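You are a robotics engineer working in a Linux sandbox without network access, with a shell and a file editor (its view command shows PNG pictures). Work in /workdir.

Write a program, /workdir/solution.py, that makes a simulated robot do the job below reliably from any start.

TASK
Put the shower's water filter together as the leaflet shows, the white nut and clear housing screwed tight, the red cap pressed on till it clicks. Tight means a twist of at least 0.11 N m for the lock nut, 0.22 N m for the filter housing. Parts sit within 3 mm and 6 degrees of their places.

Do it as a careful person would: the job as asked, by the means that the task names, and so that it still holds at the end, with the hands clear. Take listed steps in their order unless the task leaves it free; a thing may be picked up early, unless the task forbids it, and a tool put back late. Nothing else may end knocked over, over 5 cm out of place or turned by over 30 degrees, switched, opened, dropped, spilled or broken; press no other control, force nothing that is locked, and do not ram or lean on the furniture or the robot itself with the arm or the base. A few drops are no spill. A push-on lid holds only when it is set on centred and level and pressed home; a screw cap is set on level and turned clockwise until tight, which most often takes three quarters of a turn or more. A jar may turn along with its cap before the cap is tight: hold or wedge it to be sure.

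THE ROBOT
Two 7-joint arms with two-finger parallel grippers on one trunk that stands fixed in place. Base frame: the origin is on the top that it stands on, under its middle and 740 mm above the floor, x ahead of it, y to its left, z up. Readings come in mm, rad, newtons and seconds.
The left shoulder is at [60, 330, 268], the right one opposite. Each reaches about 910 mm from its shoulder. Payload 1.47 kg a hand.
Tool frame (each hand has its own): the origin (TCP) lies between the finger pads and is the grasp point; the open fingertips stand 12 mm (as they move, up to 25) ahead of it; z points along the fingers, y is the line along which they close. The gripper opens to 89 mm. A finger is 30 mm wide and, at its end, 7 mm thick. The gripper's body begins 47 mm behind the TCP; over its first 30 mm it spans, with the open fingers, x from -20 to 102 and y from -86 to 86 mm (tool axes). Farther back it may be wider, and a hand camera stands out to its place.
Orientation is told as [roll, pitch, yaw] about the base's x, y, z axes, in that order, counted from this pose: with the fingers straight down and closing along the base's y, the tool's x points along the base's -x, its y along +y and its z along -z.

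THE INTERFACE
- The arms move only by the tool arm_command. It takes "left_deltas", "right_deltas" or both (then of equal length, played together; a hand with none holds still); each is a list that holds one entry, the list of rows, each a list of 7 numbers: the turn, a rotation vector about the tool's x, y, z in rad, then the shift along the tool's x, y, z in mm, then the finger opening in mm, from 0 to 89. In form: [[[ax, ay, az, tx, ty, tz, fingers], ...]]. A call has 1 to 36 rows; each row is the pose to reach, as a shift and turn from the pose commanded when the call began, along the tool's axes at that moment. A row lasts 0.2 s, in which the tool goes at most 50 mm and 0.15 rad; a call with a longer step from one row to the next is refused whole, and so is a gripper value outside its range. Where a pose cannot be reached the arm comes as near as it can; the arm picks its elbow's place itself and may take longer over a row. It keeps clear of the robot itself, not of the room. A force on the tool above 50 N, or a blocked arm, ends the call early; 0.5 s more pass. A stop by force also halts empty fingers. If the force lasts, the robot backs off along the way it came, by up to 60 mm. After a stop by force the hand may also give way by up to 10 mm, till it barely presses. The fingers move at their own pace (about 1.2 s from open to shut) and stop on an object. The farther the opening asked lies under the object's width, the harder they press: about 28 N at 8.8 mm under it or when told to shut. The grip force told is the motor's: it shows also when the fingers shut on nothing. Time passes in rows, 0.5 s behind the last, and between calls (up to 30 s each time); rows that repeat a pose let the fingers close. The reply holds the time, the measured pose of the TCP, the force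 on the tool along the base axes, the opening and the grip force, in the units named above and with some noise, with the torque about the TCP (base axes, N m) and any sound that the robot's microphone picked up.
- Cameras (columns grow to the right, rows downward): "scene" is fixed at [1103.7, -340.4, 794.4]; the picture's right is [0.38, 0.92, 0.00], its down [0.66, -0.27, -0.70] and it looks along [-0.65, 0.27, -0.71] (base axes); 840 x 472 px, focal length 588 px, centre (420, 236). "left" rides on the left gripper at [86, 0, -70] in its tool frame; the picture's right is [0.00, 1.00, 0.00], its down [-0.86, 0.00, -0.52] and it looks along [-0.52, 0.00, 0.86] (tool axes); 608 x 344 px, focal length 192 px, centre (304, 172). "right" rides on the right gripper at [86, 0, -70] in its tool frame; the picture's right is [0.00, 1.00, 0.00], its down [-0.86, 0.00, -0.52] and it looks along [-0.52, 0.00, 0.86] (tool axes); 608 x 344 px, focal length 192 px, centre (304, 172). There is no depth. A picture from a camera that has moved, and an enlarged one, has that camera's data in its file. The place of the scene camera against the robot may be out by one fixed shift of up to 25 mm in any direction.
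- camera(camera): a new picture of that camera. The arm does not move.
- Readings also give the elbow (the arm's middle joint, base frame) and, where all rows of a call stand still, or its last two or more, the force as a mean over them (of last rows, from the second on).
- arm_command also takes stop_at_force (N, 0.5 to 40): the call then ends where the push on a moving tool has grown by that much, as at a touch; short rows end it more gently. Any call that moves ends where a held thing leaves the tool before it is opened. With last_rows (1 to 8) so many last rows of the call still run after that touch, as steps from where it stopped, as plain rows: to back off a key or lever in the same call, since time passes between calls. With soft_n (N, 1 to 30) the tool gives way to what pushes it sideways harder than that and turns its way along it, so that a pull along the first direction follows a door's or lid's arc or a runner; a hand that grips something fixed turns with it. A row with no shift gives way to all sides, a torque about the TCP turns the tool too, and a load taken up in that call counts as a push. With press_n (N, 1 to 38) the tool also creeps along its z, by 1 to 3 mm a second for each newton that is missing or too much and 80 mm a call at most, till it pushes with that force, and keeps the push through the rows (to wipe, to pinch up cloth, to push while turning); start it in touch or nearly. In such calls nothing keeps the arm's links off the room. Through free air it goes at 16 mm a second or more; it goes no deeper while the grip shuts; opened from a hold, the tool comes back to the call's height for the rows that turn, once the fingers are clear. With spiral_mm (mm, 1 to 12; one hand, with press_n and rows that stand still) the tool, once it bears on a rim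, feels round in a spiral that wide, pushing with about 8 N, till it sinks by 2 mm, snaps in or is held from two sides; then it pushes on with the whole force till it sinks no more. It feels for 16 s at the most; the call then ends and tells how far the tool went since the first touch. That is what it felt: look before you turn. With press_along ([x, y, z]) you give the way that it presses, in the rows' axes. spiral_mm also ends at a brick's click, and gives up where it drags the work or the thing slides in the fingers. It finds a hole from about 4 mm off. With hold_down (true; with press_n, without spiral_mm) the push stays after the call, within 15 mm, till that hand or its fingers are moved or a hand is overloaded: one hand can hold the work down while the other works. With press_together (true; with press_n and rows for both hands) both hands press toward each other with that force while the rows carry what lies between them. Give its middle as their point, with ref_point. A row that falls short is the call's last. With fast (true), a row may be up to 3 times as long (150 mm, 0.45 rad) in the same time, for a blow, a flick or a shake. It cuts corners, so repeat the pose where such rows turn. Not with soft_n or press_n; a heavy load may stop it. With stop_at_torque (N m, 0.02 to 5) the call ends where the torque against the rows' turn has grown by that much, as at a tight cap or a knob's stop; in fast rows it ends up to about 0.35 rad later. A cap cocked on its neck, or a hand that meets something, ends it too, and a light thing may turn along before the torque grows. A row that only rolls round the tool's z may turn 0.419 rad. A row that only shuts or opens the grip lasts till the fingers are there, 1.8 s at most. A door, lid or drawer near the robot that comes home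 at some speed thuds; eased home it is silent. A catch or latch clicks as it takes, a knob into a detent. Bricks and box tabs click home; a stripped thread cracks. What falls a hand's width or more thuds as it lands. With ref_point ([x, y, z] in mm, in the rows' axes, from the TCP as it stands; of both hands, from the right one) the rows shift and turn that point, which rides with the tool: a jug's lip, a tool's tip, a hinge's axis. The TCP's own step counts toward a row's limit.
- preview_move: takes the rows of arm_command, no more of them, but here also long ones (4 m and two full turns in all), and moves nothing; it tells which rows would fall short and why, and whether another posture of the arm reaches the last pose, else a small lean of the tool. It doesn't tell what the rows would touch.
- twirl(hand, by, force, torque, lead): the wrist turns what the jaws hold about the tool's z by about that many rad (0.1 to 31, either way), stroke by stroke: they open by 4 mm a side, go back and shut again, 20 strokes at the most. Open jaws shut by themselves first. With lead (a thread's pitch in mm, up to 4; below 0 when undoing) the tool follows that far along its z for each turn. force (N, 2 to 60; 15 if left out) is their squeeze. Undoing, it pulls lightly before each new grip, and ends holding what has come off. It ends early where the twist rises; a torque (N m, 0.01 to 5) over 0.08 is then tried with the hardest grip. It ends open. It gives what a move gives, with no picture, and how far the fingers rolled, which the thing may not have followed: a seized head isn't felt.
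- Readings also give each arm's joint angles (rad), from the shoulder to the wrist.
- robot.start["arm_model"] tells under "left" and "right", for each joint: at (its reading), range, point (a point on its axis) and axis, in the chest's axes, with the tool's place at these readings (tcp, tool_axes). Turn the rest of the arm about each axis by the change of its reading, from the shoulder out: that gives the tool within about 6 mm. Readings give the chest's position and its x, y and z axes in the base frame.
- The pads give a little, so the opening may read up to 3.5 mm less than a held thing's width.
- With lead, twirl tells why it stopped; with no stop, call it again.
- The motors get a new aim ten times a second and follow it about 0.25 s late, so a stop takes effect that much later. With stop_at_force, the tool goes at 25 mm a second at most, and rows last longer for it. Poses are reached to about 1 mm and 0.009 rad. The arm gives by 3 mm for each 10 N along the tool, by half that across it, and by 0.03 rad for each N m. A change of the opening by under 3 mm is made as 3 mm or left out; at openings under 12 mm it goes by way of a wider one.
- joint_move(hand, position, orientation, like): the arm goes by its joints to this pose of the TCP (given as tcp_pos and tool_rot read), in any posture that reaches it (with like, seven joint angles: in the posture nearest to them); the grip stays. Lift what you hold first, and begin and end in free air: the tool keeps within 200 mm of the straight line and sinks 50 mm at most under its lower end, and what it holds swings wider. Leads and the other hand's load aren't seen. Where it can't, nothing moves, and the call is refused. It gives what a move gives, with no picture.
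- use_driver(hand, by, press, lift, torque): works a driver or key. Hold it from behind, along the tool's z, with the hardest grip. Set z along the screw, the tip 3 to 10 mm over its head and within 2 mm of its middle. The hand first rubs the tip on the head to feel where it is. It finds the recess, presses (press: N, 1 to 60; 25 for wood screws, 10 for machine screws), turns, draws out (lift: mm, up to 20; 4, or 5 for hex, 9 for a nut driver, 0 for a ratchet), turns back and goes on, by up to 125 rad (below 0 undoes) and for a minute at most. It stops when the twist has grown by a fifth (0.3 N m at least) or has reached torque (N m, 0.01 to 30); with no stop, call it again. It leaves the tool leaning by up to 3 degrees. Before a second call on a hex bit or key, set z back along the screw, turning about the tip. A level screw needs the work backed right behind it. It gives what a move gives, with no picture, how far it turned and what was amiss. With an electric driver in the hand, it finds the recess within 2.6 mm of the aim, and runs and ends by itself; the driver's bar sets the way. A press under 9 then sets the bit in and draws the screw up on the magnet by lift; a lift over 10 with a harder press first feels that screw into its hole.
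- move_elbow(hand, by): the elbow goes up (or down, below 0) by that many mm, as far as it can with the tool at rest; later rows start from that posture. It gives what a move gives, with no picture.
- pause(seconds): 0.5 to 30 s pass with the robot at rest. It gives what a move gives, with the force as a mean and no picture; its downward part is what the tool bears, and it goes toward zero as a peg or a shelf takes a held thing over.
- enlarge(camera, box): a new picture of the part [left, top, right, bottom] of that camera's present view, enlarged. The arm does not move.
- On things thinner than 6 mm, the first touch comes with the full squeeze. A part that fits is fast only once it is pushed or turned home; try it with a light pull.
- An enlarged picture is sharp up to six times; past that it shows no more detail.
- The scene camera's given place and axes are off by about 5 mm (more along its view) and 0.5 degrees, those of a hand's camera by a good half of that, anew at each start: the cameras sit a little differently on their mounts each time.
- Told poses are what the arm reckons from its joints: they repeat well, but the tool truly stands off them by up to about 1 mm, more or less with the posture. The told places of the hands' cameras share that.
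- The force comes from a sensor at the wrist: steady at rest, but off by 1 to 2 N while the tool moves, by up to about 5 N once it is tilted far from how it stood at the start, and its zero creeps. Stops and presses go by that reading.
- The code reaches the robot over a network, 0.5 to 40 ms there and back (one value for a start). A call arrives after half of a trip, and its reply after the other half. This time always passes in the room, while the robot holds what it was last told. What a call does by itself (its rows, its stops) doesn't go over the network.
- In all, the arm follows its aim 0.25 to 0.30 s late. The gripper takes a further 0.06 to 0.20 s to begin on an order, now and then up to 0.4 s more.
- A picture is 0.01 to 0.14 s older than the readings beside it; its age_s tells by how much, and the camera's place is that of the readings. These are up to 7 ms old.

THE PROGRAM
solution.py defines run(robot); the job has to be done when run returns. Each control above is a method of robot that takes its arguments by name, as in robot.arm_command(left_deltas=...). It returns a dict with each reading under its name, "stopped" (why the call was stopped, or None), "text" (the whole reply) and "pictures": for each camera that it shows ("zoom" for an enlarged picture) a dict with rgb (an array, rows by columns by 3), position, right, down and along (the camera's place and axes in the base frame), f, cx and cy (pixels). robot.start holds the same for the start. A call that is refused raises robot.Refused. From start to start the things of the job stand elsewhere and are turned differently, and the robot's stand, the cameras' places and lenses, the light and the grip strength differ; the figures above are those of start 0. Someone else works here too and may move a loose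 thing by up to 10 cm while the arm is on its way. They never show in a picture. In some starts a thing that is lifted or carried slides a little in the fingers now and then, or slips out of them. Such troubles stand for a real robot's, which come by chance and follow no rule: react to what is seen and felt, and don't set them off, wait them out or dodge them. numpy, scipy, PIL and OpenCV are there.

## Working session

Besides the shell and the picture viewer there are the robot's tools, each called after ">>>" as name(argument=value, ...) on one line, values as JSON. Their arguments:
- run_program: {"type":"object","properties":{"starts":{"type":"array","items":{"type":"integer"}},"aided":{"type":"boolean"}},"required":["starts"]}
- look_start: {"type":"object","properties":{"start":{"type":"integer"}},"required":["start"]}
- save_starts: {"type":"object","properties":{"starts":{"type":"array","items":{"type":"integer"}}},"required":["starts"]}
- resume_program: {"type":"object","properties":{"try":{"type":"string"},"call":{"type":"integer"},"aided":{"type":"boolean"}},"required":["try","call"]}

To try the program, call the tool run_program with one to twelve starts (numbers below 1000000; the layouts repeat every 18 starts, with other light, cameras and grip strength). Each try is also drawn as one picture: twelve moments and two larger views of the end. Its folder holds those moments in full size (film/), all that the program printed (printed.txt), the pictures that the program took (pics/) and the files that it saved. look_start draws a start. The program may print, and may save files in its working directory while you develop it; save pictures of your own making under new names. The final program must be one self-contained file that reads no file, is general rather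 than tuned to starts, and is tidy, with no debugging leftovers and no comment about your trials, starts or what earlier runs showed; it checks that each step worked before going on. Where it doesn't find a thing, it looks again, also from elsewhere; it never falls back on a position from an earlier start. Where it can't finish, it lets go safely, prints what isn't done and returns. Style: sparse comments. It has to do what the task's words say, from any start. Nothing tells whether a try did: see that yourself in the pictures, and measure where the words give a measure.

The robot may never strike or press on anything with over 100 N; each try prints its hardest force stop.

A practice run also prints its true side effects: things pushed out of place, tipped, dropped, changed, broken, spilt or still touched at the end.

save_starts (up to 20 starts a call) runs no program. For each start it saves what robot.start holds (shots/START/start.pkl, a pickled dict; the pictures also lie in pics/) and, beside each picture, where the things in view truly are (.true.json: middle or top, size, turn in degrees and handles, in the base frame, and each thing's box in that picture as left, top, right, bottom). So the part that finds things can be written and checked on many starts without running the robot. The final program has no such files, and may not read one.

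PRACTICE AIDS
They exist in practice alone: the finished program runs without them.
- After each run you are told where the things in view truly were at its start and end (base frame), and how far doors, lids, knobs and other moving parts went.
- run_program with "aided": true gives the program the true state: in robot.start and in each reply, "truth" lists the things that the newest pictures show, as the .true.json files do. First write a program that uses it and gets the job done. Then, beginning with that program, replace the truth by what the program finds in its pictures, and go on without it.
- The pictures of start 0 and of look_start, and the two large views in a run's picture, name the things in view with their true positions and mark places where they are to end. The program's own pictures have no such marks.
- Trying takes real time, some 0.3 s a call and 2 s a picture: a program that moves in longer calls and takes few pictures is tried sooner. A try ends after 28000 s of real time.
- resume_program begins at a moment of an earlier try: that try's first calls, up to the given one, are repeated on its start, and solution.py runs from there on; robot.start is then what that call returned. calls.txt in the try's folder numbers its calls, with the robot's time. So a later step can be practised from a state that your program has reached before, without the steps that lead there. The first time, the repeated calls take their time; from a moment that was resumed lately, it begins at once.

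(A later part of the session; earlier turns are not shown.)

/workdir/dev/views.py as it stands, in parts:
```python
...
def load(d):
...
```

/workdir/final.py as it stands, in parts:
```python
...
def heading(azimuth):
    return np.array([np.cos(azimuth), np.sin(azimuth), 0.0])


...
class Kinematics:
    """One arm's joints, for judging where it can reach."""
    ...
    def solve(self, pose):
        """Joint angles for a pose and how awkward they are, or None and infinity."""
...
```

```bash
cd /workdir; sed -n 1,330p src/e_job.py
```

```text
class Finder:
    """Keeps the table's spots up to date."""

    def __init__(self, rig, done):
        self.rig, self.table, self.done = rig, rig.table, done
        self.searches = {}

    def find(self, view, centre, reach):
        shapes = {part.name: raised(part.shape, 7 if part is RING else 3)
                  for part in PARTS if part not in self.done and part is not self.rig.held}
        shapes[BASE] = stack_shape(self.done)
        hidden = tent_corners(*self.table.tent) if self.table.tent else None
        return view.find(shapes, centre, reach, hidden)

    def survey(self):
        """Reads the whole table off the scene camera; the hands must be parked."""
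        view = View(self.rig.robot.camera(camera='scene')['pictures']['scene'])
        spot, yaw, score = view.leaflet(TABLE_MIDDLE, 420)
        if score > 1:
            self.table.tent = spot, yaw
        trays = sorted(view.trays(TABLE_MIDDLE, 520), key=lambda tray: -cv2.contourArea(np.float32(tray)))
        centres = [(tray.min(0) + tray.max(0)) / 2 for tray in trays[:2]]
        centres += [np.mean(centres, 0)] if len(centres) == 2 else []
        found = self.find(view, TABLE_MIDDLE, 520)
        for centre in centres:
            tile = self.rig.look('scene', np.r_[centre, 50], 150)
            for name, (xy, score) in self.find(tile, centre, 200).items():
                if score > found.get(name, (None, 0))[1]:
                    found[name] = xy, score
        for name, (xy, _) in found.items():
            old = self.table.spots.get(name)
            if old is None or np.linalg.norm(old.xy - xy) > 45:
                self.table.spots[name] = Spot(xy, 25)

    def glance(self, hand, centre, sought, reach=140):
        """Looks round a point with a hand's camera; tells whether the sought thing shows."""
        view = self.rig.look(hand, np.r_[centre, 40], reach)
        self.table.trays = view.trays(centre, reach)
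        found = self.find(view, centre, reach)
        for name, (xy, _) in found.items():
            old = self.table.spots.get(name)
            if old is None or name == sought or np.linalg.norm(old.xy - xy) < 45 or (
                    abs(old.xy - centre).max() < reach - 30 and view.shows(np.r_[old.xy, 140], 30)):
                self.table.spots[name] = Spot(xy, 3)
        if sought not in found:
            self.table.spots.pop(sought, None)
        return sought in found

    def looks(self, hand, name):
        """Ever wider ways of looking for a thing, one for each step."""
        rig = self.rig
        if hand and np.linalg.norm(rig.tcp(hand) - rig.parking(hand)) > 30:
            now = rig.pose(hand)
            yield self.glance(hand, now[:2] + 60 * heading(now[3])[:2], name, 220)
        hands = [hand] if rig.held else HANDS
        for side in hands:
            rig.park(side)
        yield self.survey()
        for side in hands:
            arm = rig.arms[side]
            inward = -np.sign(arm.shoulder[1])
            for distance, bearing in ((440, -0.1), (660, 0.05), (660, 0.45), (440, 0.5), (330, 1.0), (600, 0.9)):
                azimuth = inward * bearing
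                point = arm.shoulder + distance * heading(azimuth)[:2]
                pose = np.r_[point - 70 * heading(azimuth)[:2], rig.cruise() + 30, azimuth, LEAN]
                if self.table.tent_gap(hand_balls(pose, 89)) < 20:
                    pose[2] = HIGH - 40 + rig.hanging()
                joints = arm.solve(pose)[0]
                if joints is None or self.table.tent_gap(np.vstack(arm.links(joints))) < 20:
                    continue
                for other in hands:
                    if other != side:
                        rig.park(other)
                if rig.travel(side, pose):
                    yield self.glance(side, point, name, 220)
            rig.park(side)
        yield self.survey()

    def spot(self, hand, name):
        """Where a thing is, searching on until it is known."""
        if name not in self.table.spots:
            for _ in self.searches.setdefault(name, self.looks(hand, name)):
                if name in self.table.spots:
                    break
            else:
                raise Failed(f'the {name} is nowhere to be seen')
        return self.table.spots[name].xy

    def confirmed(self, name, xy):
        self.table.spots[name] = Spot(xy, 0)
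        self.searches.pop(name, None)


class Job:
    """Fits the parts one after the other."""

    def __init__(self, robot):
        self.rig = Rig(robot)
        self.table = self.rig.table
        self.done = []
        self.finder = Finder(self.rig, self.done)
        self.hand = None
        self.stance = self.origin = self.offset = None
        self.offered, self.caught, self.balked = False, None, []

    def stances(self, part, hand, foot, ignore, sides, step):
        """The ways in which a hand can hold a part that stands at the foot, with their costs."""
        arm, found = self.rig.arms[hand], []
        for azimuth in np.arange(-np.pi, np.pi, step):
            for side in sides:
                cost = self.table.crowding(grip_balls(part, foot, azimuth, side), ignore)
                if cost > 25:
                    continue
                joints, awkward = arm.solve(grip_pose(part, foot, azimuth, side))
                if joints is not None:
                    forearm, upper_arm = arm.links(joints)
                    cost += 0.5 * awkward + self.table.crowding(forearm, None) + 8 * (self.table.tent_gap(upper_arm) < 15)
                    found.append(Stance(cost, hand, azimuth, side))
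        return found

    def placings(self, part, hand, sides):
        foot = np.r_[self.finder.spot(self.hand, BASE), part.rest]
        return self.stances(part, hand, foot, BASE, sides, 0.26)

    def pickings(self, part, hands):
        """Stances for picking, best first, each charged with the placing that has to follow."""
        xy = self.finder.spot(self.hand, part.name)
        foot = np.r_[xy, RACK_TOP if part is RING else self.table.floor(xy)]
        sides, plans = (-1, 1) if part is RING else (0,), []
        for hand in hands:
            placings = self.placings(part, hand, sides)
            for pick in self.stances(part, hand, foot, part.name, sides, 0.175):
                costs = [place.cost + 0.4 * abs(wrap(place.azimuth - pick.azimuth))
                         for place in placings if place.side == pick.side]
                if hand == self.hand:
                    extra = 0.2 * abs(wrap(pick.azimuth - self.rig.pose(hand)[3]))
                else:
                    extra = 1.5
                extra += 2 * sum(abs(wrap(pick.azimuth - azimuth)) < 0.45 for azimuth in self.balked)
                if costs:
                    plans.append(pick._replace(cost=pick.cost + min(costs) + extra))
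        return sorted(plans)

    def use(self, hand):
        for other in HANDS:
            if other != hand:
                self.rig.park(other)
        self.hand = hand

    def first_reached(self, stances, way, opening=None):
        """Travels to the start of the way for the first stance that allows it."""
        tried = []
        for stance in stances:
            if len(tried) < 8 and not any(stance.hand == old.hand and stance.side == old.side
                                          and abs(wrap(stance.azimuth - old.azimuth)) < 0.3 for old in tried):
                tried.append(stance)
                self.use(stance.hand)
                goal, *then = way(stance)
                if self.rig.travel(stance.hand, goal, then, opening):
                    return stance
        raise Retry('no way to reach there was found')

    def stand_by(self, hand, back=70):
        """Brings the empty hand to where it looks down on the filter, and finds its axis."""
        for _ in range(4):
            axis = self.finder.spot(self.hand, BASE)
            facing = self.rig.pose(hand)[3]
            stances = sorted(self.placings(NUT, hand, (0,)), key=lambda s: s.cost + abs(wrap(s.azimuth - facing)))
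            self.first_reached(stances, lambda s: [
                np.r_[axis - back * heading(s.azimuth)[:2], self.rig.cruise(), s.azimuth, LEAN]], 89)
            if self.finder.glance(hand, axis, BASE) and np.linalg.norm(self.table.spots[BASE].xy - axis) < 40:
                return self.table.spots[BASE].xy
        raise Retry('the base was not where it seemed to be')

    def calibrate(self, hand):
        """Works out how the camera sits on the hand, from views all round the filter."""
        rig, axis, sights = self.rig, self.stand_by(hand), []
        over = self.upright(rig.cruise(), 89)
        for roll, back, across, up in ((2.2, 0, 0, 0), (1.1, 40, 0, 45), (0, 0, 35, -25), (-1.1, 0, -35, 0), (-2.2, -25, 0, 45)):
            azimuth = rig.rolled_to(hand, roll)
            shift = up * UP - back * heading(azimuth) - across * heading(azimuth + np.pi / 2)
            rig.move(hand, rig.pose(hand), np.r_[over[:3] + shift, azimuth, 0])
            view = rig.look(hand, np.r_[axis, 75], 60)
            rough, score = view.fit(axis, stack_shape(self.done).circles, 9)
            if score < 0.1:
                raise Retry('the base moved while it was being measured')
            for circles, spread in ((stack_top(self.done), 0.3), ([FLANGE], 0.8)):
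                z = circles[0][1]
                sights.append((view, rig.tool(hand), view.pixels(np.r_[view.fit(rough, circles, 3.2)[0], z]), z, spread))

        def misses(x):
            seen = [(rig.corrected(copy(view), tool, x[:6]).on_plane(pixel, z)[:2] - x[6:]) / spread
                    for view, tool, pixel, z, spread in sights]
            return np.r_[np.ravel(seen), x[:3] / 3, x[3:6] / 0.005]

        best = least_squares(misses, np.r_[np.zeros(6), axis], loss='soft_l1', f_scale=2, x_scale='jac')
        if abs(best.fun).max() > 7:
            raise Retry('the views of the base do not agree')
        rig.mount_error[hand] = best.x[:6]
        self.finder.confirmed(BASE, best.x[6:])

    def approach(self, part):
        """Ends above the part, in the stance that suits what lies round it."""
        rig = self.rig

        def way(stance, back):
            grip = grip_pose(part, np.r_[xy, TRAY_FLOOR], stance.azimuth, stance.side)
            return [np.r_[grip[:2] - back * heading(stance.azimuth)[:2], rig.cruise(), grip[3:]], grip]

        for _ in range(8):
            self.table.trays = []
            plans = self.pickings(part, HANDS)
            if plans and plans[0].hand not in rig.mount_error:
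                self.calibrate(plans[0].hand)
            xy = self.finder.spot(self.hand, part.name)
            hand = self.first_reached(plans, lambda stance: way(stance, 45), 89).hand
            if hand not in rig.mount_error:
                self.calibrate(hand)
            elif self.finder.glance(hand, xy, part.name) and np.linalg.norm(self.table.spots[part.name].xy - xy) < 60:
                xy = self.table.spots[part.name].xy
                return self.first_reached(self.pickings(part, [hand]), lambda stance: way(stance, 0), part.opening)
        raise Retry(f'the {part.name} was not where it seemed to be')

    def drag(self, part, foot):
        """Slides a part toward more room with the fingertips on its top, to either side of its hole."""
        rig, (_, hand, azimuth, side) = self.rig, self.stance
        ways = [28 * heading(angle) for angle in np.arange(16) * np.pi / 8]
        way = min(ways, key=lambda way: self.table.crowding(np.array([[*(foot + way), part.radius + 15]]), part.name))
        pose = grip_pose(part._replace(width=0, depth=part.height), foot, azimuth, side)
        rig.move(hand, pose + [0, 0, 15, 0, 0])
        rig.grip(hand, 0 if part is RING else 15)
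        rig.move(hand, pose - [0, 0, 6, 0, 0], step=1.5, touch=2)
        pose = rig.pose(hand) - [0, 0, 1.5, 0, 0]
        rig.move(hand, pose, pose + np.r_[way, 0, 0], step=3)
        rig.move(hand, rig.pose(hand) + [0, 0, 20, 0, 0])
        self.table.spots[part.name] = Spot((foot + way)[:2], 5)

    def balk(self, trouble):
        self.balked.append(self.stance.azimuth)
        raise Retry(trouble)

    def close_on(self, part, pose):
        """Comes down to the pose and shuts the fingers on the part."""
        rig, hand = self.rig, self.hand
        if rig.move(hand, pose, step=4, touch=3):
            if rig.tcp(hand)[2] > pose[2] + 3:
                self.balk(f'the fingers met something at the {part.name}')
            rig.move(hand, rig.pose(hand) + [0, 0, 0.8, 0, 0])
        rig.grip(hand, 0)
        if abs(rig.read(hand, 'gripper_width') - part.width) > 1.9:
            self.balk(f'the fingers did not close well on the {part.name}')
        rig.held = part
        self.table.spots.pop(part.name, None)

    def grasp(self, part, foot):
        rig, (_, hand, azimuth, side) = self.rig, self.stance
        pose = grip_pose(part, foot, azimuth, side)
        rig.move(hand, pose + [0, 0, part.height - part.depth + 6, 0, 0])
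        self.close_on(part, pose)
        lateral = heading(azimuth + np.pi / 2)
        offset = foot - rig.tcp(hand)
        self.offset = rig.tool(hand).T @ (offset - (offset @ lateral + side * RING_WALL) * lateral)
        self.table.trays = []

    def pick(self, part):
        rig = self.rig
        self.stance = self.approach(part)
        _, hand, azimuth, side = self.stance
        xy = self.table.spots[part.name].xy
        floors = [self.table.floor(xy)] + [RACK_TOP] * (part is RING)
        foot = np.r_[xy, floors[-1]]
        hemmed_in = self.table.rim_gap(np.vstack([grip_balls(part, foot, azimuth, side), [*foot, part.radius - 9]])) < 1
        above = grip_pose(part, foot + (part.height - part.depth + 24) * UP, azimuth, side)
        if rig.move(hand, above, step=20, touch=5):
            self.balk(f'the hand met something above the {part.name}')
        view = rig.look(hand, foot + part.height * UP, part.radius + 12)
        (xy, score), floor = max(((view.fit(xy, lifted(part.edges, z), 8), z) for z in floors), key=lambda fit: fit[0][1])
        if score < 0.15:
            raise Retry(f'the {part.name} is no longer under the hand')
        self.origin = np.r_[xy, floor]
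        self.finder.confirmed(part.name, xy)
        if hemmed_in and part is not HOUSING:
            self.drag(part, self.origin)
            raise Retry(f'the {part.name} lay too near the rim of a tray and was slid clear')
        self.grasp(part, self.origin)

    def unhook(self, toward):
        """Takes the ring again by the side that is caught on top of the base's thread."""
        foot = np.r_[self.table.spots[BASE].xy, BOSS_TOP + 1] - 4 * heading(toward)
        stances = [Stance(0, self.hand, toward - side * np.pi / 2, side) for side in (-1, 1)]
        stances.sort(key=lambda stance: self.rig.arms[self.hand].solve(grip_pose(RING, foot, *stance[2:]))[1])
        self.stance = self.first_reached(stances, lambda stance: [
            grip_pose(RING, foot + up * UP, *stance[2:]) for up in (125, 0)], 14)
        if self.rig.move(self.hand, grip_pose(RING, foot + 14 * UP, *self.stance[2:]), step=10, touch=3):
            raise Retry('the hand met something above the sealing ring')
        self.grasp(RING, foot)

    def turn_over(self, part, point, azimuths):
        """Grips a part at the point and sets it down with the side that faced the azimuth on top."""
        rig, hand, floor = self.rig, self.hand, self.table.floor(point[:2])
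        opening = min(part.opening + 6, 89)

        def pose(point, azimuth, tilt):
            return np.r_[point - (fingertip(part.width) - 7) * leaning(azimuth, tilt)[:, 2], azimuth, tilt]

        def way(pose):
            return [np.r_[pose[:2], rig.cruise(), pose[3:]], pose]

        def cost(pose, *balls):
            return self.table.crowding(np.vstack([hand_balls(pose, opening), *balls]), part.name)

        stances = sorted(Stance(cost(pose(point, azimuth, -0.35)), hand, azimuth, 0) for azimuth in azimuths)
        self.stance = self.first_reached(stances, lambda stance: way(pose(point, stance.azimuth, -0.35)), opening)
        grip = pose(point, self.stance.azimuth, -0.35)
        if rig.move(hand, grip + [0, 0, part.radius + 15, 0, 0], step=20, touch=5):
            self.balk(f'the hand met something above the {part.name}')
        self.origin, self.offset = np.r_[point[:2], floor], np.zeros(3)
        self.close_on(part, grip)
        options = []
        for shift in [0 * UP] + [40 * heading(angle) for angle in np.arange(6) * np.pi / 3]:
            spot = np.r_[point[:2], floor + (HOUSING_GRIP if part is HOUSING else 15)] + shift
            for turn in (-1, -0.5, 0, 0.5, 1):
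                low = pose(spot, rig.arms[hand].bearing(spot) + turn, 1.02)
                options.append((cost(low, [*spot[:2], floor + 10, part.radius + 10]) + 0.3 * abs(turn), low))
        for _, low in sorted(options, key=lambda option: option[0])[:8]:
            if rig.travel(hand, way(low)[0], [low]):
                break
        else:
            raise Retry(f'no place to stand the {part.name} up could be reached')
        rig.move(hand, low + [0, 0, 25, 0, 0], step=20, touch=5) or rig.move(hand, low - [0, 0, 10, 0, 0], step=2, touch=2)
```

```bash
cd /workdir; sed -n 330,600p src/e_job.py; cat dev/hook.py dev/build.sh dev/x3.py dev/ed.py
```

```text
        rig.move(hand, low + [0, 0, 25, 0, 0], step=20, touch=5) or rig.move(hand, low - [0, 0, 10, 0, 0], step=2, touch=2)
        self.let_go(opening)

    def holding(self, foot, azimuth):
        """The pose that puts the held part's foot there."""
        return np.r_[foot - leaning(azimuth, LEAN) @ self.offset, azimuth, LEAN]

    def foot(self):
        return self.rig.tcp(self.hand) + self.rig.tool(self.hand) @ self.offset

    def measure_axis(self):
        """The filter's axis from close by, or None if it is not about where it was."""
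        axis = self.table.spots[BASE].xy
        top = stack_top(self.done)
        view = self.rig.look(self.hand, np.r_[axis, 0.6 * top[0][1]], 52)
        shape = stack_shape(self.done)
        axis, score = view.fit(axis, shape.circles, 10)
        if score < shape.least:
            return None
        axis = view.fit(axis, top, 1.6)[0]
        self.finder.confirmed(BASE, axis)
        return axis

    def measure_hold(self, part):
        foot = self.foot()
        view = self.rig.look(self.hand, foot + part.height * UP, part.edges[-1][0] + 11)
        slides = np.arange(-16, 4, 1.5) if part is HOUSING else [2 * (part is RING)]
        (xy, score), slide = max(((view.fit(foot, lifted(part.edges, foot[2] + dz), 9), dz) for dz in slides),
                                 key=lambda fit: fit[0][1])
        if score < 0.12:
            raise Retry(f'the {part.name} sits badly in the fingers')
        foot = np.r_[xy, foot[2] + min(slide + 1.5, 0)]
        self.offset = self.rig.tool(self.hand).T @ (foot - self.rig.tcp(self.hand))

    def carry(self, part):
        """Brings the part next to the filter's top; returns the filter's axis and the hand's azimuth."""
        hand, entry = self.hand, max(part.mouth, 138) + 8

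        def way(stance):
            short = axis - (30 + 2 * part.radius) * heading(stance.azimuth)[:2]
            feet = (np.r_[short, entry], np.r_[axis, entry], np.r_[axis, part.rest - 3])
            return [self.holding(foot, stance.azimuth) for foot in feet]

        for _ in range(6):
            axis = self.finder.spot(hand, BASE)
            facing = self.rig.pose(hand)[3]
            stances = self.placings(part, hand, [self.stance.side])
            stances.sort(key=lambda stance: stance.cost + 0.4 * abs(wrap(stance.azimuth - facing)))
            azimuth = self.first_reached(stances, way).azimuth
            measured = self.measure_axis()
            if measured is not None:
                return measured, azimuth
            self.finder.glance(hand, axis, BASE)
        raise Retry('the base could not be measured')

    def lower(self, part, axis, azimuth):
        """Lowers the part over the axis, trying a little to each side if it lands on something."""
        rig, hand, entry = self.rig, self.hand, max(part.mouth, 138) + 5
        firm, slack, aside = (8, 7, 1.3) if part in LAYERS else (3, 4.5, 2.2) if part is HOUSING else (3, 2.5, 1.3)
        stages = ((part.mouth + 3, 5, 3), (part.mouth - 3, 1.5, 3), (part.rest + 3, 5, firm), (part.rest - slack - 1.5, 1.5, 3))
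        rig.move(hand, *(self.holding(np.r_[xy, entry], azimuth) for xy in (self.foot()[:2], axis)))
        for nudge in ((0, 0), (aside, 0), (-aside, 0), (0, aside), (0, -aside)):
            xy = axis + (nudge[0] * heading(azimuth) + nudge[1] * heading(azimuth + np.pi / 2))[:2]
            rig.settle(hand, self.holding(np.r_[xy, self.foot()[2]], azimuth))
            touched = any(rig.move(hand, self.holding(np.r_[xy, z], azimuth), step=step, touch=touch)
                          for z, step, touch in stages if z < self.foot()[2] - 1)
            if self.foot()[2] < part.rest + slack:
                landed = touched or part is RING
                break
            rig.move(hand, self.holding(self.foot() + 4 * UP, azimuth))
        else:
            landed = part in LAYERS and self.foot()[2] < part.mouth - 10
        if landed and part.seat < NUT.seat and part is not HOUSING:
            landed = rig.look(hand, np.r_[axis, TIP[1]], 14).fit(axis, [TIP], 4)[1] > 0.25
        if not landed:
            rig.move(hand, self.holding(np.r_[xy, entry + 3], azimuth))
        return landed

    def let_go(self, opening):
        rig, hand = self.rig, self.hand
        rig.held = None
        rig.grip(hand, opening)
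        now = rig.pose(hand)
        rig.move(hand, np.r_[now[:2], max(now[2], rig.cruise()), now[3:]])

    def place(self, part):
        for _ in range(2):
            axis, azimuth = self.carry(part)
            self.measure_hold(part)
            self.table.tallest = max(self.table.tallest, part.rest + part.height)
            self.offered = True
            if self.lower(part, axis, azimuth):
                self.let_go(14 if part is RING else part.opening)
                return
            self.offered = False
        raise Retry(f'the {part.name} would not go on')

    def sits(self, part):
        """Whether the part shows on the filter, at the height where it is let go."""
        rig, hand, axis = self.rig, self.hand, self.table.spots[BASE].xy
        azimuth, z = rig.pose(hand)[3], part.seat if part is RING else part.rest
        rig.travel(hand, np.r_[axis - 50 * heading(azimuth)[:2], rig.cruise(), azimuth, LEAN], opening=max(part.opening, 60))
        view = rig.look(hand, np.r_[axis, z + part.height], 42)
        if part is RING:
            axis, score = view.fit(axis, [TIP], 12)
            if score < 0.4:
                return False
            self.finder.confirmed(BASE, axis)
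            self.caught = view.dark_side(axis, 20, BOSS_TOP)
            if self.caught is not None:
                return False
        xy, score = view.fit(axis, lifted(part.edges, z), 8)
        if score - view.colour_penalty(xy, raised(part.shape, z)).item() < part.sure:
            return False
        if part in (NUT, HOUSING, CAP):
            self.finder.confirmed(BASE, xy)
        return True

    def upright(self, z, opening):
        """Stands the hand upright over the filter, in a posture that reaches down to that height."""
        rig, hand, axis = self.rig, self.hand, self.table.spots[BASE].xy
        over = np.r_[axis, rig.cruise() + 10, rig.arms[hand].bearing(axis), 0]
        if not rig.travel(hand, over, [np.r_[axis, z, over[3:]]], opening):
            raise Failed('the hand cannot stand upright over the filter')
        return over

    def twist(self):
        return self.rig.read(self.hand, 'wrist_torque')[2]

    def stroke(self, thread, pose):
        """One light turn and back; returns the twist that it met at its end."""
        rig, hand, turn, push = self.rig, self.hand, 4.7, 3.5
        shares = np.arange(1, 13) / 12
        lead = thread.pitch * turn / (2 * np.pi)
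        rig.command(hand, [[0] * 7, [0, 0, 0, 0, 0, push, 0]] + [[0, 0, turn * s, 0, 0, push + lead * s, 0] for s in shares])
        loaded, rolled = self.twist(), (pose[3] - rig.pose(hand)[3] + 0.5) % (2 * np.pi) - 0.5
        back = [[0, 0, 0, 0, 0, -push, 0], [0, 0, 0, 0, 0, -push, thread.opening]]
        rig.command(hand, back + [[0, 0, -rolled * s, 0, 0, -push - lead * s, thread.opening] for s in shares])
        twist = loaded - self.twist()
        if np.linalg.norm(rig.tcp(hand) - pose[:3]) > 1:
            rig.move(hand, pose)
        return twist

    def tighten(self, part, push, pose):
        """Turns while pressing the base onto the table so that it cannot follow; returns the twist."""
        rig, hand, twists = self.rig, self.hand, []
        rig.grip(hand, 0)
        rig.command(hand, [[0] * 7] * 3, press_n=push)
        for count, step in ((5, 0.1), (2, 0.03), (2, 0.03)):
            rig.command(hand, [[0, 0, step * k, 0, 0, 0, 0] for k in range(1, count + 1)], press_n=push)
            # Fingers that have slid down onto the pad no longer twist the nut alone.
            if part is NUT and rig.tcp(hand)[2] - fingertip(part.width) < part.seat + 1.5:
                break
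            twists.append(self.twist())
        pose[:2] = rig.tcp(hand)[:2]
        rise = 0.6 * max(rig.read(hand, 'contact_force')[2], 0)
        rig.command(hand, [[0, 0, 0, 0, 0, -rise, 0], [0, 0, 0, 0, 0, -rise, THREADS[part.name].opening]])
        rig.move(hand, pose)
        self.finder.confirmed(BASE, pose[:2].copy())
        return max(twists) - self.twist() if twists else None

    def touch_top(self, top):
        """Brings the shut fingertips onto the filter's top; returns the height felt."""
        rig, hand, tip = self.rig, self.hand, fingertip(0)
        axis, azimuth = self.table.spots[BASE].xy, rig.pose(hand)[3]
        rig.move(hand, np.r_[axis, top + tip + 20, azimuth, 0])
        rig.grip(hand, 0)
        rig.move(hand, np.r_[axis, top + tip + 4, azimuth, 0], step=5, touch=2) or rig.move(
            hand, np.r_[axis, top + tip - 5, azimuth, 0], step=1, touch=2)
        return rig.tcp(hand)[2] - tip

    def screw(self, part):
        rig, hand, thread = self.rig, self.hand, THREADS[part.name]
        pose = self.upright(thread.grip_z, thread.opening)
        pose[3] = rig.rolled_to(hand, -2.35)
        rig.move(hand, rig.pose(hand), pose)
        pose[2] = thread.grip_z
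        rig.move(hand, pose + [0, 0, 35, 0, 0])
        if rig.move(hand, pose, step=5, touch=4):
            raise Retry(f'the fingers met something at the {part.name}')
        push, best = thread.push, 0
        for _ in range(7):
            if best < 2 * thread.seated and not any(self.stroke(thread, pose) > thread.seated for _ in range(13)):
                raise Failed(f'the {part.name} turns without end')
            twist = self.tighten(part, push, pose)
            push += -2 if twist is None else 1
            best = max(best, twist or 0)
            if best >= thread.aim:
                break
        if best < thread.tight:
            raise Failed(f'the {part.name} does not get tight')
        print(f'The {part.name} took a twist of {best:.2f} N m.')
        top = part.seat + part.height
        felt = self.touch_top(top)
        self.let_go(0)
        if abs(felt - top) > 2.8:
            raise Failed(f'the {part.name} is tight but {felt - top:.0f} mm off its seat')

    def press(self, part):
        rig, hand, top = self.rig, self.hand, part.rest + part.height
        self.upright(top + fingertip(0), 0)
        self.touch_top(top)
        for force in (14, 22, 30):
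            rig.command(hand, [[0] * 7] * 5, press_n=force)
            if any('snap' in sound or 'click' in sound for sound in rig.heard):
                break
        else:
            raise Failed(f'the {part.name} did not click')
        self.let_go(0)

    def put_back(self):
        """Sets a held part down where it was taken, and clears the hand."""
        rig, hand, part = self.rig, self.hand, self.rig.held
        if part:
            with suppress(Retry):
                rig.travel(hand, self.holding(self.origin + 15 * UP, self.stance.azimuth))
                below = np.r_[self.foot()[:2], self.origin[2] - 3]
                rig.move(hand, self.holding(below, rig.pose(hand)[3]), step=2, touch=3)
                self.table.spots[part.name] = Spot(below[:2], 5)
        self.let_go(max(rig.opening[hand], min(rig.read(hand, 'gripper_width') + 12, 89)))

    def fit(self, part):
        self.offered, self.balked = False, []
        for _ in range(8):
            try:
                self.caught = None
                if not (self.offered and self.stand_by(self.hand) is not None and self.sits(part)):
                    self.offered = self.caught is not None
                    self.unhook(self.caught) if self.offered else self.pick(part)
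                    self.rig.heard.clear()
                    self.place(part)
                    if not self.sits(part):
                        raise Retry(f'the {part.name} does not show on the filter')
                if part.name in THREADS:
                    self.screw(part)
                elif part is CAP:
                    self.press(part)
                self.done.append(part)
                return
            except Retry as trouble:
                print(f'Trying again: {trouble}.')
                if self.hand:
                    self.put_back()
        raise Failed(f'the {part.name} could not be fitted')

    def run(self):
        self.rig.park_both()
        self.finder.survey()
        try:
            for tall in (BASE, HOUSING.name):
                self.finder.spot(None, tall)
            for part in PARTS:
                self.fit(part)
            print('The filter is put together.')
        except Failed as trouble:
            print(f'Stopped: {trouble}. Not done:', ', '.join(part.name for part in PARTS if part not in self.done))
            if self.hand:
                self.put_back()
        if self.hand:
            self.rig.park(self.hand)


def run(robot):
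    Job(robot).run()


# ---------------- dev hook ----------------
import pickle as _pk, time as _tm, functools as _ft, traceback as _tb, os as _os
from PIL import Image as _Im
_L = open('log.txt', 'w'); _T = {}; _S = dict(t=0, n=0, depth=0, pic=0); _V = []
def _f(x):
    if isinstance(x, Part): return x.name
    if isinstance(x, Thread): return 'thr'
    if isinstance(x, Stance): return f'St({x.cost:.1f},{x.hand[0]},{x.azimuth:.2f},{x.side})'
    if isinstance(x, np.ndarray): return str(np.round(x, 2).tolist())
    if isinstance(x, (float, np.floating)): return f'{x:.3f}'
    if isinstance(x, (list, tuple)): return '[' + ','.join(_f(a) for a in x[:4]) + (f'..{len(x)}' if len(x) > 4 else '') + ']'
    if isinstance(x, dict): return '{' + ', '.join(f'{k[:9]}:{_f(v)}' for k, v in x.items()) + '}'
    if isinstance(x, View): return 'view'
    if callable(x): return 'fn'
    return str(x)
def _log(*a):
    _L.write(f"{_S['t']:6.1f} #{_S['n']} " + ' ' * _S['depth'] + ' '.join(_f(x) for x in a) + '\n'); _L.flush()
def _wrap(cls, name, pre=True, args=True):
    fn = getattr(cls, name)
    @_ft.wraps(fn)
    def g(self, *a, **k):
        if pre: _log(name, *(a if args else ())); _S['depth'] += 1
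        try: r = fn(self, *a, **k)
        except Exception as e:
            _S['depth'] -= pre; _log('!!', name, repr(e)); raise
        _S['depth'] -= pre
        if not pre: _log(name, *(a if args else ()), '->', r)
        elif r is not None: _log('<-', name, r)
        return r
    setattr(cls, name, g)
class _Rob:
    def __init__(s, r): s._r = r; s.start = r.start; s.Refused = r.Refused; s._note(r.start)
    def _note(s, r):
        for t in r.get('truth') or []: _T[t['name']] = t
        _S['t'] = r.get('t', _S['t'])
    def __getattr__(s, name):
        fn = getattr(s._r, name)
        def g(**k):
            r = fn(**k); _S['n'] += 1; s._note(r)
            if name in ('arm_command', 'joint_move'):
                h = k.get('hand') or ('left' if 'left_deltas' in k else 'right')
                opt = {a: b for a, b in k.items() if 'deltas' not in a and a not in ('hand', 'position', 'orientation')}
                _log('  .', name[:3], h[0], len(k.get(h + '_deltas', [[]])[0]), opt or '', r[h + '_tcp_pos'], 'F', r[h + '_contact_force'], 'M', r[h + '_wrist_torque'][2], 'w', r[h + '_gripper_width'], 'j', np.array(r[h + '_joint angles']), (r['stopped'] or '')[:90], r.get('heard', ''))
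            elif name == 'preview_move':
                if 'short' in r['text']: _log('  . preview', r['text'][:170])
            else:
                _S['pic'] += 1; _log('  . pic', _S['pic'], k, r.get('heard', ''))
            return r
        return g
for _c, _ns in ((Finder, 'survey glance'), (Job, 'fit stand_by calibrate approach pick drag unhook turn_over carry lower place sits screw press put_back measure_axis measure_hold touch_top tighten stroke'), (Rig, 'park swing')):
    for _n in _ns.split():
        if hasattr(_c, _n): _wrap(_c, _n)
_wrap(View, 'fit', False); _wrap(View, 'find', False, False); _wrap(View, 'leaflet', False, False); _wrap(View, 'dark_side', False, False)
_wrap(Job, 'pickings', False, False); _wrap(Job, 'first_reached', False, False); _wrap(Rig, 'travel', False, False)
_look = Rig.look
def _look2(self, camera, point, radius):
    v = _look(self, camera, point, radius)
    if _T:
        for n, t in _T.items():
            if np.linalg.norm(np.array(t['centre'][:2]) - point[:2]) < 30 and 'tray' not in n and t.get('foot_top_z', [0, 0])[1] > point[2] - 25:
                _log('  truth', n, t['centre'], t.get('foot_top_z'), 'tilt', t.get('tilt'))
    _V.append(dict(pic=_S['pic'], n=_S['n'], camera=camera, point=point, jpg=cv2.imencode('.jpg', v.rgb, [1, 95])[1], place=v.place, axes=v.axes, f=v.f, centre=v.centre, white=v.white,
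                   tcp=self.tcp(camera) if camera in HANDS else None, tool=self.tool(camera) if camera in HANDS else None))
    return v
Rig.look = _look2
def run(robot):
    t0 = _tm.time(); job = Job(_Rob(robot))
    try:
        _DEV(job) if '_DEV' in globals() else job.run()
    except Exception:
        _log(_tb.format_exc()); print(_tb.format_exc()[-900:])
    _log('mount', {k: v * [1, 1, 1, 1e3, 1e3, 1e3] for k, v in job.rig.mount_error.items()})
    print('t', _S['t'], 'real', round(_tm.time() - t0), 'cpu', round(_tm.process_time()))
    _pk.dump(_V, open('V.pkl', 'wb'))
_Rinit = Rig.__init__
def _init(self, robot):
    if 'arm_model' not in robot.start or len(robot.start.get('pictures') or {}) < 3:
        st = dict(robot.start); base = _pk.load(open(f'/workdir/shots/{_LAYOUT}/start.pkl', 'rb')) if _os.path.exists('/workdir/shots') else None
        st['pictures'] = {c: robot.camera(camera=c)['pictures'][c] for c in ('scene', 'left', 'right')}
        print('resumed; arm_model' , 'arm_model' in st)
        if 'arm_model' not in st: st['arm_model'] = base['arm_model']
        robot.start = st
    _Rinit(self, robot)
    self.opening = {h: min(89, float(self.read(h, 'gripper_width'))) for h in HANDS}
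Rig.__init__ = _init
_LAYOUT = 3
#!/bin/bash
cd /workdir
cat src/a_head.py src/b_view.py src/c_model.py src/d_rig.py src/e_job.py > final.py
if [ "$1" = final ]; then cp final.py solution.py; else cat final.py dev/hook.py $1 > solution.py; fi
python3 -m py_compile solution.py && python3 -m pyflakes final.py 2>/dev/null; wc -l final.py

def _DEV(job):
    rig = job.rig
    rig.park_both(); job.finder.survey()
    for part in (LAYERS[1], LAYERS[2], LAYERS[3], NUT, CAP, HOUSING):
        try:
            job.stance = job.approach(part); hand = job.hand
            xy = job.table.spots[part.name].xy; fl = job.table.floor(xy)
            b = rig.arms[hand].bearing(xy)
            job.turn_over(part, np.r_[xy, fl + (HOUSING_GRIP if part is HOUSING else 14)], b + np.arange(8) * np.pi / 4)
            for back, turn in ((45, 0), (120, 0.8)):
                az = b + turn
                if rig.travel(hand, np.r_[xy - back * heading(az)[:2], 205, az, LEAN], opening=89):
                    rig.look(hand, np.r_[xy, 41], 140 if back == 45 else 220)
                    _log('TRUTH', str(_T[part.name]))
        except Retry as e:
            print(part.name, e); job.put_back()
    rig.park('right'); rig.park('left'); job.finder.survey()
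A,B,C,D,E=['/workdir/src/'+f for f in ('a_head.py','b_view.py','c_model.py','d_rig.py','e_job.py')]
H='/workdir/dev/hook.py'
def sub(f,a,b):
    s=open(f).read(); assert s.count(a)==1,(f,a,s.count(a)); open(f,'w').write(s.replace(a,b))
```

View /workdir/start0/pics/000_scene.png

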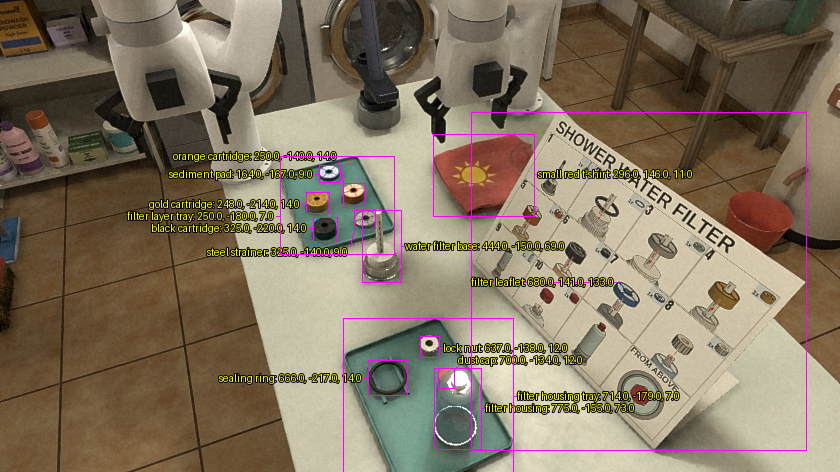

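```bash
cd /workdir; ls shots | tr '\n' ' '; ls shots/3 shots/3/pics; python3 -c "
import json,glob
for s in range(18):
    d=json.load(open(glob.glob(f'shots/{s}/pics/*scene.true.json')[0]))
    things=d if isinstance(d,list) else d.get('things')
    if s==0:
        for t in things: print(t)
    print(s,[(t['name'][:6],[round(v) for v in t['centre'][:2]]) for t in things if any(k in t['name'] for k in ('tray','base','rack','leaf','hous'))])
"; ls runs | tail -15; cat dev/t18.py dev/lying.py
```

```text
0 1 10 11 12 13 14 15 16 17 2 3 4 5 6 7 8 9 shots/3:
pics
start.pkl

shots/3/pics:
000_left.json
000_left.png
000_left.true.json
000_right.json
000_right.png
000_right.true.json
000_scene.json
000_scene.png
000_scene.true.json
{'name': 'water filter base', 'centre': [444.0, -150.0, 69.0], 'size': [70.0, 70.0, 137.0], 'yaw': -3.0, 'tilt': 0, 'foot_top_z': [0.0, 137.0], 'box': [362, 210, 401, 282]}
{'name': 'sealing ring', 'centre': [666.0, -217.0, 14.0], 'size': [58.0, 57.0, 6.0], 'yaw': 93.0, 'tilt': 0, 'foot_top_z': [11.0, 17.0], 'box': [368, 360, 407, 395]}
{'name': 'steel strainer', 'centre': [325.0, -140.0, 9.0], 'size': [43.0, 41.0, 10.0], 'yaw': 90.0, 'tilt': 0, 'foot_top_z': [4.0, 14.0], 'box': [354, 210, 375, 229]}
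{'name': 'gold cartridge', 'centre': [248.0, -214.0, 14.0], 'size': [43.0, 41.0, 20.0], 'yaw': -149.0, 'tilt': 0, 'foot_top_z': [4.0, 24.0], 'box': [306, 192, 329, 213]}
{'name': 'orange cartridge', 'centre': [250.0, -140.0, 14.0], 'size': [43.0, 41.0, 20.0], 'yaw': 90.0, 'tilt': 0, 'foot_top_z': [4.0, 24.0], 'box': [343, 183, 365, 205]}
{'name': 'black cartridge', 'centre': [325.0, -220.0, 14.0], 'size': [43.0, 41.0, 20.0], 'yaw': 90.0, 'tilt': 0, 'foot_top_z': [4.0, 24.0], 'box': [313, 217, 337, 241]}
{'name': 'sediment pad', 'centre': [164.0, -167.0, 9.0], 'size': [43.0, 41.0, 10.0], 'yaw': -54.0, 'tilt': 0, 'foot_top_z': [4.0, 14.0], 'box': [319, 165, 340, 182]}
{'name': 'lock nut', 'centre': [637.0, -138.0, 12.0], 'size': [29.0, 28.0, 16.0], 'yaw': 93.0, 'tilt': 0, 'foot_top_z': [4.0, 20.0], 'box': [420, 336, 439, 357]}
{'name': 'filter housing', 'centre': [775.0, -155.0, 73.0], 'size': [57.0, 56.0, 138.0], 'yaw': 93.0, 'tilt': 0, 'foot_top_z': [4.0, 142.0], 'box': [434, 368, 481, 449]}
{'name': 'dust cap', 'centre': [700.0, -134.0, 12.0], 'size': [27.0, 27.0, 16.0], 'yaw': 93.0, 'tilt': 0, 'foot_top_z': [4.0, 20.0], 'box': [438, 368, 454, 388]}
{'name': 'filter leaflet', 'centre': [680.0, 141.0, 133.0], 'size': [420.0, 193.0, 265.0], 'yaw': 12.0, 'tilt': 0, 'foot_top_z': [0.0, 265.0], 'box': [471, 112, 806, 450]}
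{'name': 'small red t-shirt', 'centre': [296.0, 146.0, 11.0], 'corners': [[386.0, 46.0, 17.0], [393.0, 249.0, 2.0], [201.0, 246.0, 10.0], [208.0, 51.0, 19.0]], 'top_z': 34.0, 'own_corners': [[269.0, 255.0, 12.0], [343.0, 255.0, 8.0], [362.0, 176.0, 9.0], [231.0, 174.0, 11.0]], 'lies_open': 0.27, 'neck': [291.0, 258.0, 8.0], 'box': [433, 134, 534, 216]}
{'name': 'filter layer tray', 'centre': [250.0, -180.0, 7.0], 'size': [240.0, 170.0, 13.0], 'yaw': 0.0, 'tilt': 0, 'foot_top_z': [0.0, 13.0], 'box': [280, 156, 394, 254]}
{'name': 'filter housing tray', 'centre': [714.0, -179.0, 7.0], 'size': [240.0, 170.0, 13.0], 'yaw': 3.0, 'tilt': 0, 'foot_top_z': [0.0, 13.0], 'box': [343, 318, 513, 472]}
0 [('water ', [444, -150]), ('filter', [775, -155]), ('filter', [680, 141]), ('filter', [250, -180]), ('filter', [714, -179])]
1 [('water ', [484, -107]), ('filter', [754, -162]), ('filter', [250, -180]), ('filter', [737, 139]), ('filter', [690, -175])]
2 [('water ', [460, -3]), ('filter', [503, 324]), ('filter', [246, 164]), ('filter', [519, 260]), ('filter', [530, -200])]
3 [('water ', [460, -146]), ('filter', [772, -160]), ('filter', [650, 124]), ('filter', [250, -180])]
4 [('water ', [462, -177]), ('filter', [772, -160]), ('filter', [658, 125]), ('filter', [258, -216])]
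5 [('water ', [440, -154]), ('filter', [762, -143]), ('filter', [671, 128]), ('filter', [250, -180])]
6 [('water ', [485, -145]), ('filter', [763, -153]), ('filter', [251, -179]), ('filter', [708, 145]), ('filter', [701, -173])]
7 [('water ', [465, -114]), ('filter', [765, -161]), ('filter', [626, 80]), ('filter', [252, -205]), ('filter', [702, -179])]
8 [('water ', [484, -112]), ('filter', [772, -160]), ('filter', [703, 127]), ('filter', [250, -180]), ('filter', [710, -180])]
9 [('water ', [489, -164]), ('filter', [765, -152]), ('filter', [252, -194]), ('filter', [710, 125])]
10 [('water ', [490, -181]), ('filter', [768, -159]), ('filter', [632, 80]), ('filter', [254, -196]), ('filter', [706, -178])]
11 [('water ', [486, -119]), ('filter', [773, -143]), ('filter', [250, -180]), ('filter', [734, 140])]
12 [('water ', [519, 157]), ('filter', [510, 422]), ('filter', [259, 278]), ('filter', [530, 360]), ('filter', [530, -100])]
13 [('water ', [507, -177]), ('filter', [765, -144]), ('filter', [671, 143]), ('filter', [254, -177])]
14 [('water ', [528, -123]), ('filter', [772, -160]), ('filter', [259, -205])]
15 [('water ', [459, -164]), ('filter', [756, -137]), ('filter', [741, 147]), ('filter', [258, -170]), ('filter', [694, -154])]
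16 [('water ', [475, -134]), ('filter', [771, -144]), ('filter', [649, 134]), ('filter', [250, -180]), ('filter', [707, -156])]
17 [('water ', [533, -20]), ('filter', [510, 322]), ('filter', [249, 165]), ('filter', [514, -198]), ('filter', [530, 260])]
029_start4
029_start45
029_start48
030_start38
030_start39
030_start44
030_start45
030_start48
030_start49
030_start50
030_start52
030_start53
030_start54
030_start55
030_start66
from lying import *
import time
from PIL import Image
tiles=[]
for v in data():
    t=v['t']; w=mk(v); c=np.array(t['centre']); reach=140 if w.f>300 else 220
    t0=time.time(); xy,yaw,sc=w.find_fallen(t['name'],v['point'],reach)
    print(t['name'][:6],v['run'][-7:],t['tilt'],np.round(xy-c[:2],1),round(sc,2),round(time.time()-t0,1))
    if 60<t['tilt']<120:
        im=cv2.resize(w.rgb,None,fx=3,fy=3); cyl=FALLEN[t['name']][1]; z=cyl[0][0]+2
        for line in w.outlines(cyl,np.r_[xy,z][None],yaw):
            cv2.polylines(im,[(3*w.pixels(np.c_[line[0],np.full(6,z)])).astype(np.int32)],False,(255,0,255))
        p=(3*w.pixels(c)).astype(int); r=3*int(w.f*(90 if 'hous' in t['name'] else 38)/np.linalg.norm(w.place-c))
        im=cv2.copyMakeBorder(im,900,900,900,900,0)[p[1]+900-r:p[1]+900+r,p[0]+900-r:p[0]+900+r]; tiles.append(cv2.resize(im,(160,160),interpolation=cv2.INTER_AREA))
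tiles+=[tiles[0]*0]*(-len(tiles)%9)
Image.fromarray(np.vstack([np.hstack(tiles[i:i+9]) for i in range(0,len(tiles),9)])).save('/tmp/m.png')
from views import *
def data():
    out=[]
    for d in runs('029'):
        V={v['pic']:v for v in pickle.load(open(d+'/V.pkl','rb'))}; n=None
        for l in open(d+'/log.txt'):
            m=re.search(r'\. pic (\d+)',l)
            if m: n=int(m.group(1))
            if 'TRUTH' in l: out.append(dict(V[n],t=eval(l.split('TRUTH')[1]),run=d))
    return out
if __name__=='__main__':
    from PIL import Image
    tiles=[]
    for v in data():
        w=mk(v); t=v['t']; print(v['run'][-7:],t['name'],t['centre'],t['yaw'],t['tilt'],w.rgb.shape,round(w.f))
        c=w.pixels(np.array(t['centre'])).astype(int); r=int(w.f*(90 if 'hous' in t['name'] else 38)/np.linalg.norm(w.place-t['centre']))
        im=cv2.copyMakeBorder(w.rgb,400,400,400,400,0)[c[1]+400-r:c[1]+400+r,c[0]+400-r:c[0]+400+r]
        if im.size: tiles.append(cv2.resize(im,(160,160)))
    tiles+=[tiles[0]*0]*(-len(tiles)%8)
    Image.fromarray(np.vstack([np.hstack(tiles[i:i+8]) for i in range(0,len(tiles),8)])).save('/tmp/m.png')
```

```bash
cd /workdir; dev/build.sh >/dev/null; cat > /tmp/r.py <<'E'
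import sys,pickle; sys.path.insert(0,'/workdir')
from final import *
st=pickle.load(open('/workdir/shots/0/start.pkl','rb'))
arm=Kinematics(st,'right'); print(arm.limits.round(2), arm.shoulder)
for tilt,z in ((1.22,100),(1.22,277),(1.02,30),(1.02,210),(-0.35,45),(-0.35,277),(0,45),(0.7,277)):
    print('tilt',tilt,'z',z)
    for r in (200,300,400,500,600,650,700,750,800):
        p=arm.shoulder+r*heading(0.25)[:2]
        print(f'  {r}',' '.join(f'{min(arm.solve(np.r_[p,z,0.25+t,tilt])[1],99):4.0f}' for t in np.arange(-6,7)*np.pi/6))
E
python3 /tmp/r.py
```

```text
[[-3.05  3.05]
 [-2.02  2.06]
 [-3.05  3.05]
 [-0.05  3.16]
 [-3.05  3.05]
 [-1.66  3.11]
 [-3.05  3.05]] [  59.9 -329.9]
tilt 1.22 z 100
  200    4    3    3    3    5   99   99   99    5    3    3    3    4
  300    3    2    2    2    3   99   99   99    3    2    2    2    3
  400    3    3    2    2    3    4   99    4    3    2    2    3    3
  500   99   99    3    2    2    4    1    4    2    2    3   99   99
  600   99   99   99    2    2    4    1    4    2    2   99   99   99
  650   99   99   99    2    2    3    1    3    2    2   99   99   99
  700   99   99   99   99    2    3    1    3    2   99   99   99   99
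  750   99   99   99   99    2    3    1    3    2   99   99   99   99
  800   99   99   99   99    3    3    1    3    3   99   99   99   99
tilt 1.22 z 277
  200   99    3    2    2    3   99   99   99    3    2    2    3   99
  300    4    2    2    2    2   99   99   99    2    2    2    2    4
  400    4    3    2    2    2    3    3    3    2    2    2    3    4
  500   99   99    3    2    2    2    1    2    2    2    3   99   99
  600   99   99   99    2    2    2    0    2    2    2   99   99   99
  650   99   99   99    2    2    2    0    2    2    2   99   99   99
  700   99   99   99   99    2    2    0    2    2   99   99   99   99
  750   99   99   99   99    2    2    0    2    2   99   99   99   99
  800   99   99   99   99    2    2    0    2    2   99   99   99   99
tilt 1.02 z 30
  200    4    3    3    4    6   99   99   99    6    4    3    3    4
  300    3    2    2    2    4   99   99   99    4    2    2    2    3
  400    3    2    2    2    3    5    3    5    3    2    2    2    3
  500   99    3    2    2    2    4    1    4    2    2    2    3   99
  600   99   99   99    2    2    3    1    3    2    2   99   99   99
  650   99   99   99    2    2    2    1    2    2    2   99   99   99
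  700   99   99   99   99    2    2    1    2    2   99   99   99   99
  750   99   99   99   99    2    2    1    2    2   99   99   99   99
  800   99   99   99   99   99    2    1    2   99   99   99   99   99
tilt 1.02 z 210
  200   99    3    2    2    3   99   99   99    3    2    2    3   99
  300    4    2    2    2    2   99   99   99    2    2    2    2    4
  400    3    2    2    1    2    3    2    3    2    1    2    2    3
  500   99   99    2    2    1    2    1    2    1    2    2   99   99
  600   99   99   99    2    2    2    0    2    2    2   99   99   99
  650   99   99   99    2    2    2    0    2    2    2   99   99   99
  700   99   99   99   99    2    2    0    2    2   99   99   99   99
  750   99   99   99   99    2    2    0    2    2   99   99   99   99
  800   99   99   99   99    2    2    0    2    2   99   99   99   99
tilt -0.35 z 45
  200   99   99   99    3    1    1    0    1    1    3   99   99   99
  300    2    2    1    1    0    0    0    0    0    1    1    2    2
  400    2    1    1    0    0    0    0    0    0    0    1    1    2
  500    2    1    1    0    0    0    0    0    0    0    1    1    2
  600    2    1    1    1    1    1    1    1    1    1    1    1    2
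  650    2    1    1    1    1   99   99   99    1    1    1    1    2
  700    2    1    1    1   99   99   99   99   99    1    1    1    2
  750    3    1    1   99   99   99   99   99   99   99    1    1    3
  800    5   99   99   99   99   99   99   99   99   99   99   99    5
tilt -0.35 z 277
  200    3    2    1    1    1    0    0    0    1    1    1    2    3
  300    2    1    1    1    0    0    0    0    0    1    1    1    2
  400    2    1    1    0    0    0    0    0    0    0    1    1    2
  500   99    1    1    0    0    1    1    1    0    0    1    1   99
  600   99    1    1    1    1   99   99   99    1    1    1    1   99
  650    4    1    1    1   99   99   99   99   99    1    1    1    4
  700    4    1    1   99   99   99   99   99   99   99    1    1    4
  750    4    2   99   99   99   99   99   99   99   99   99    2    4
  800   99   99   99   99   99   99   99   99   99   99   99   99   99
tilt 0 z 45
  200   99   99   99   99   99   99   99   99   99   99   99   99   99
  300    4    1    1    1    0    0    0    0    0    1    1    1    4
  400   99    1    1    0    0    0    0    0    0    0    1    1   99
  500    3    1    1    0    0    0    0    0    0    0    1    1    3
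  600    3    1    1    1    0    0    0    0    0    1    1    1    3
  650    3    1    1    1    1    0    0    0    1    1    1    1    3
  700    4    2    1    1    1    1    1    1    1    1    1    2    4
  750   99   99   99   99   99   99   99   99   99   99   99   99   99
  800   99   99   99   99   99   99   99   99   99   99   99   99   99
tilt 0.7 z 277
  200    4    2    2    1    2    3    5    3    2    1    2    2    4
  300   99    2    1    1    1    1    2    1    1    1    1    2   99
  400    4    2    1    1    1    1    0    1    1    1    1    2    4
  500   99    2    2    1    1    1    0    1    1    1    2    2   99
  600   99   99   99    1    1    0    0    0    1    1   99   99   99
  650   99   99   99    2    1    0    0    0    1    2   99   99   99
  700   99   99   99   99    1    0    0    0    1   99   99   99   99
  750   99   99   99   99    1    1    0    1    1   99   99   99   99
  800   99   99   99   99   99    1    0    1   99   99   99   99   99
```

```bash
cd /workdir; grep -n -i "slipp\|Retry\|Failed" runs/030_start55/log.txt | head -20; tail -5 runs/030_start55/printed.txt; ls runs/030_start55; grep -n "" runs/030_start55/calls.txt | sed -n '1,3p;$p'
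```

```text
529: 293.6 #226  !! pick Retry('the sediment pad lay too near the rim of a tray and was slid clear')
802: 505.5 #353    !! travel Retry('the filter housing slipped out of the fingers')
803: 505.5 #353    !! first_reached Retry('the filter housing slipped out of the fingers')
804: 505.5 #353   !! carry Retry('the filter housing slipped out of the fingers')
805: 505.5 #353  !! place Retry('the filter housing slipped out of the fingers')
925: 549.8 #400    !! pickings Failed('the filter housing is nowhere to be seen')
926: 549.8 #400   !! approach Failed('the filter housing is nowhere to be seen')
927: 549.8 #400  !! pick Failed('the filter housing is nowhere to be seen')
928: 549.8 #400 !! fit Failed('the filter housing is nowhere to be seen')
Trying again: the sediment pad lay too near the rim of a tray and was slid clear.
The lock nut took a twist of 0.18 N m.
Trying again: the filter housing slipped out of the fingers.
Stopped: the filter housing is nowhere to be seen. Not done: filter housing, dust cap
t 554.1 real 1155 cpu 38
V.pkl
calls.txt
film
film.png
log.txt
pics
printed.txt
solution.py
1:1 3.3 s arm_command
2:2 3.4 s camera
3:3 7.4 s enlarge
402:402 554.1 s arm_command
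```

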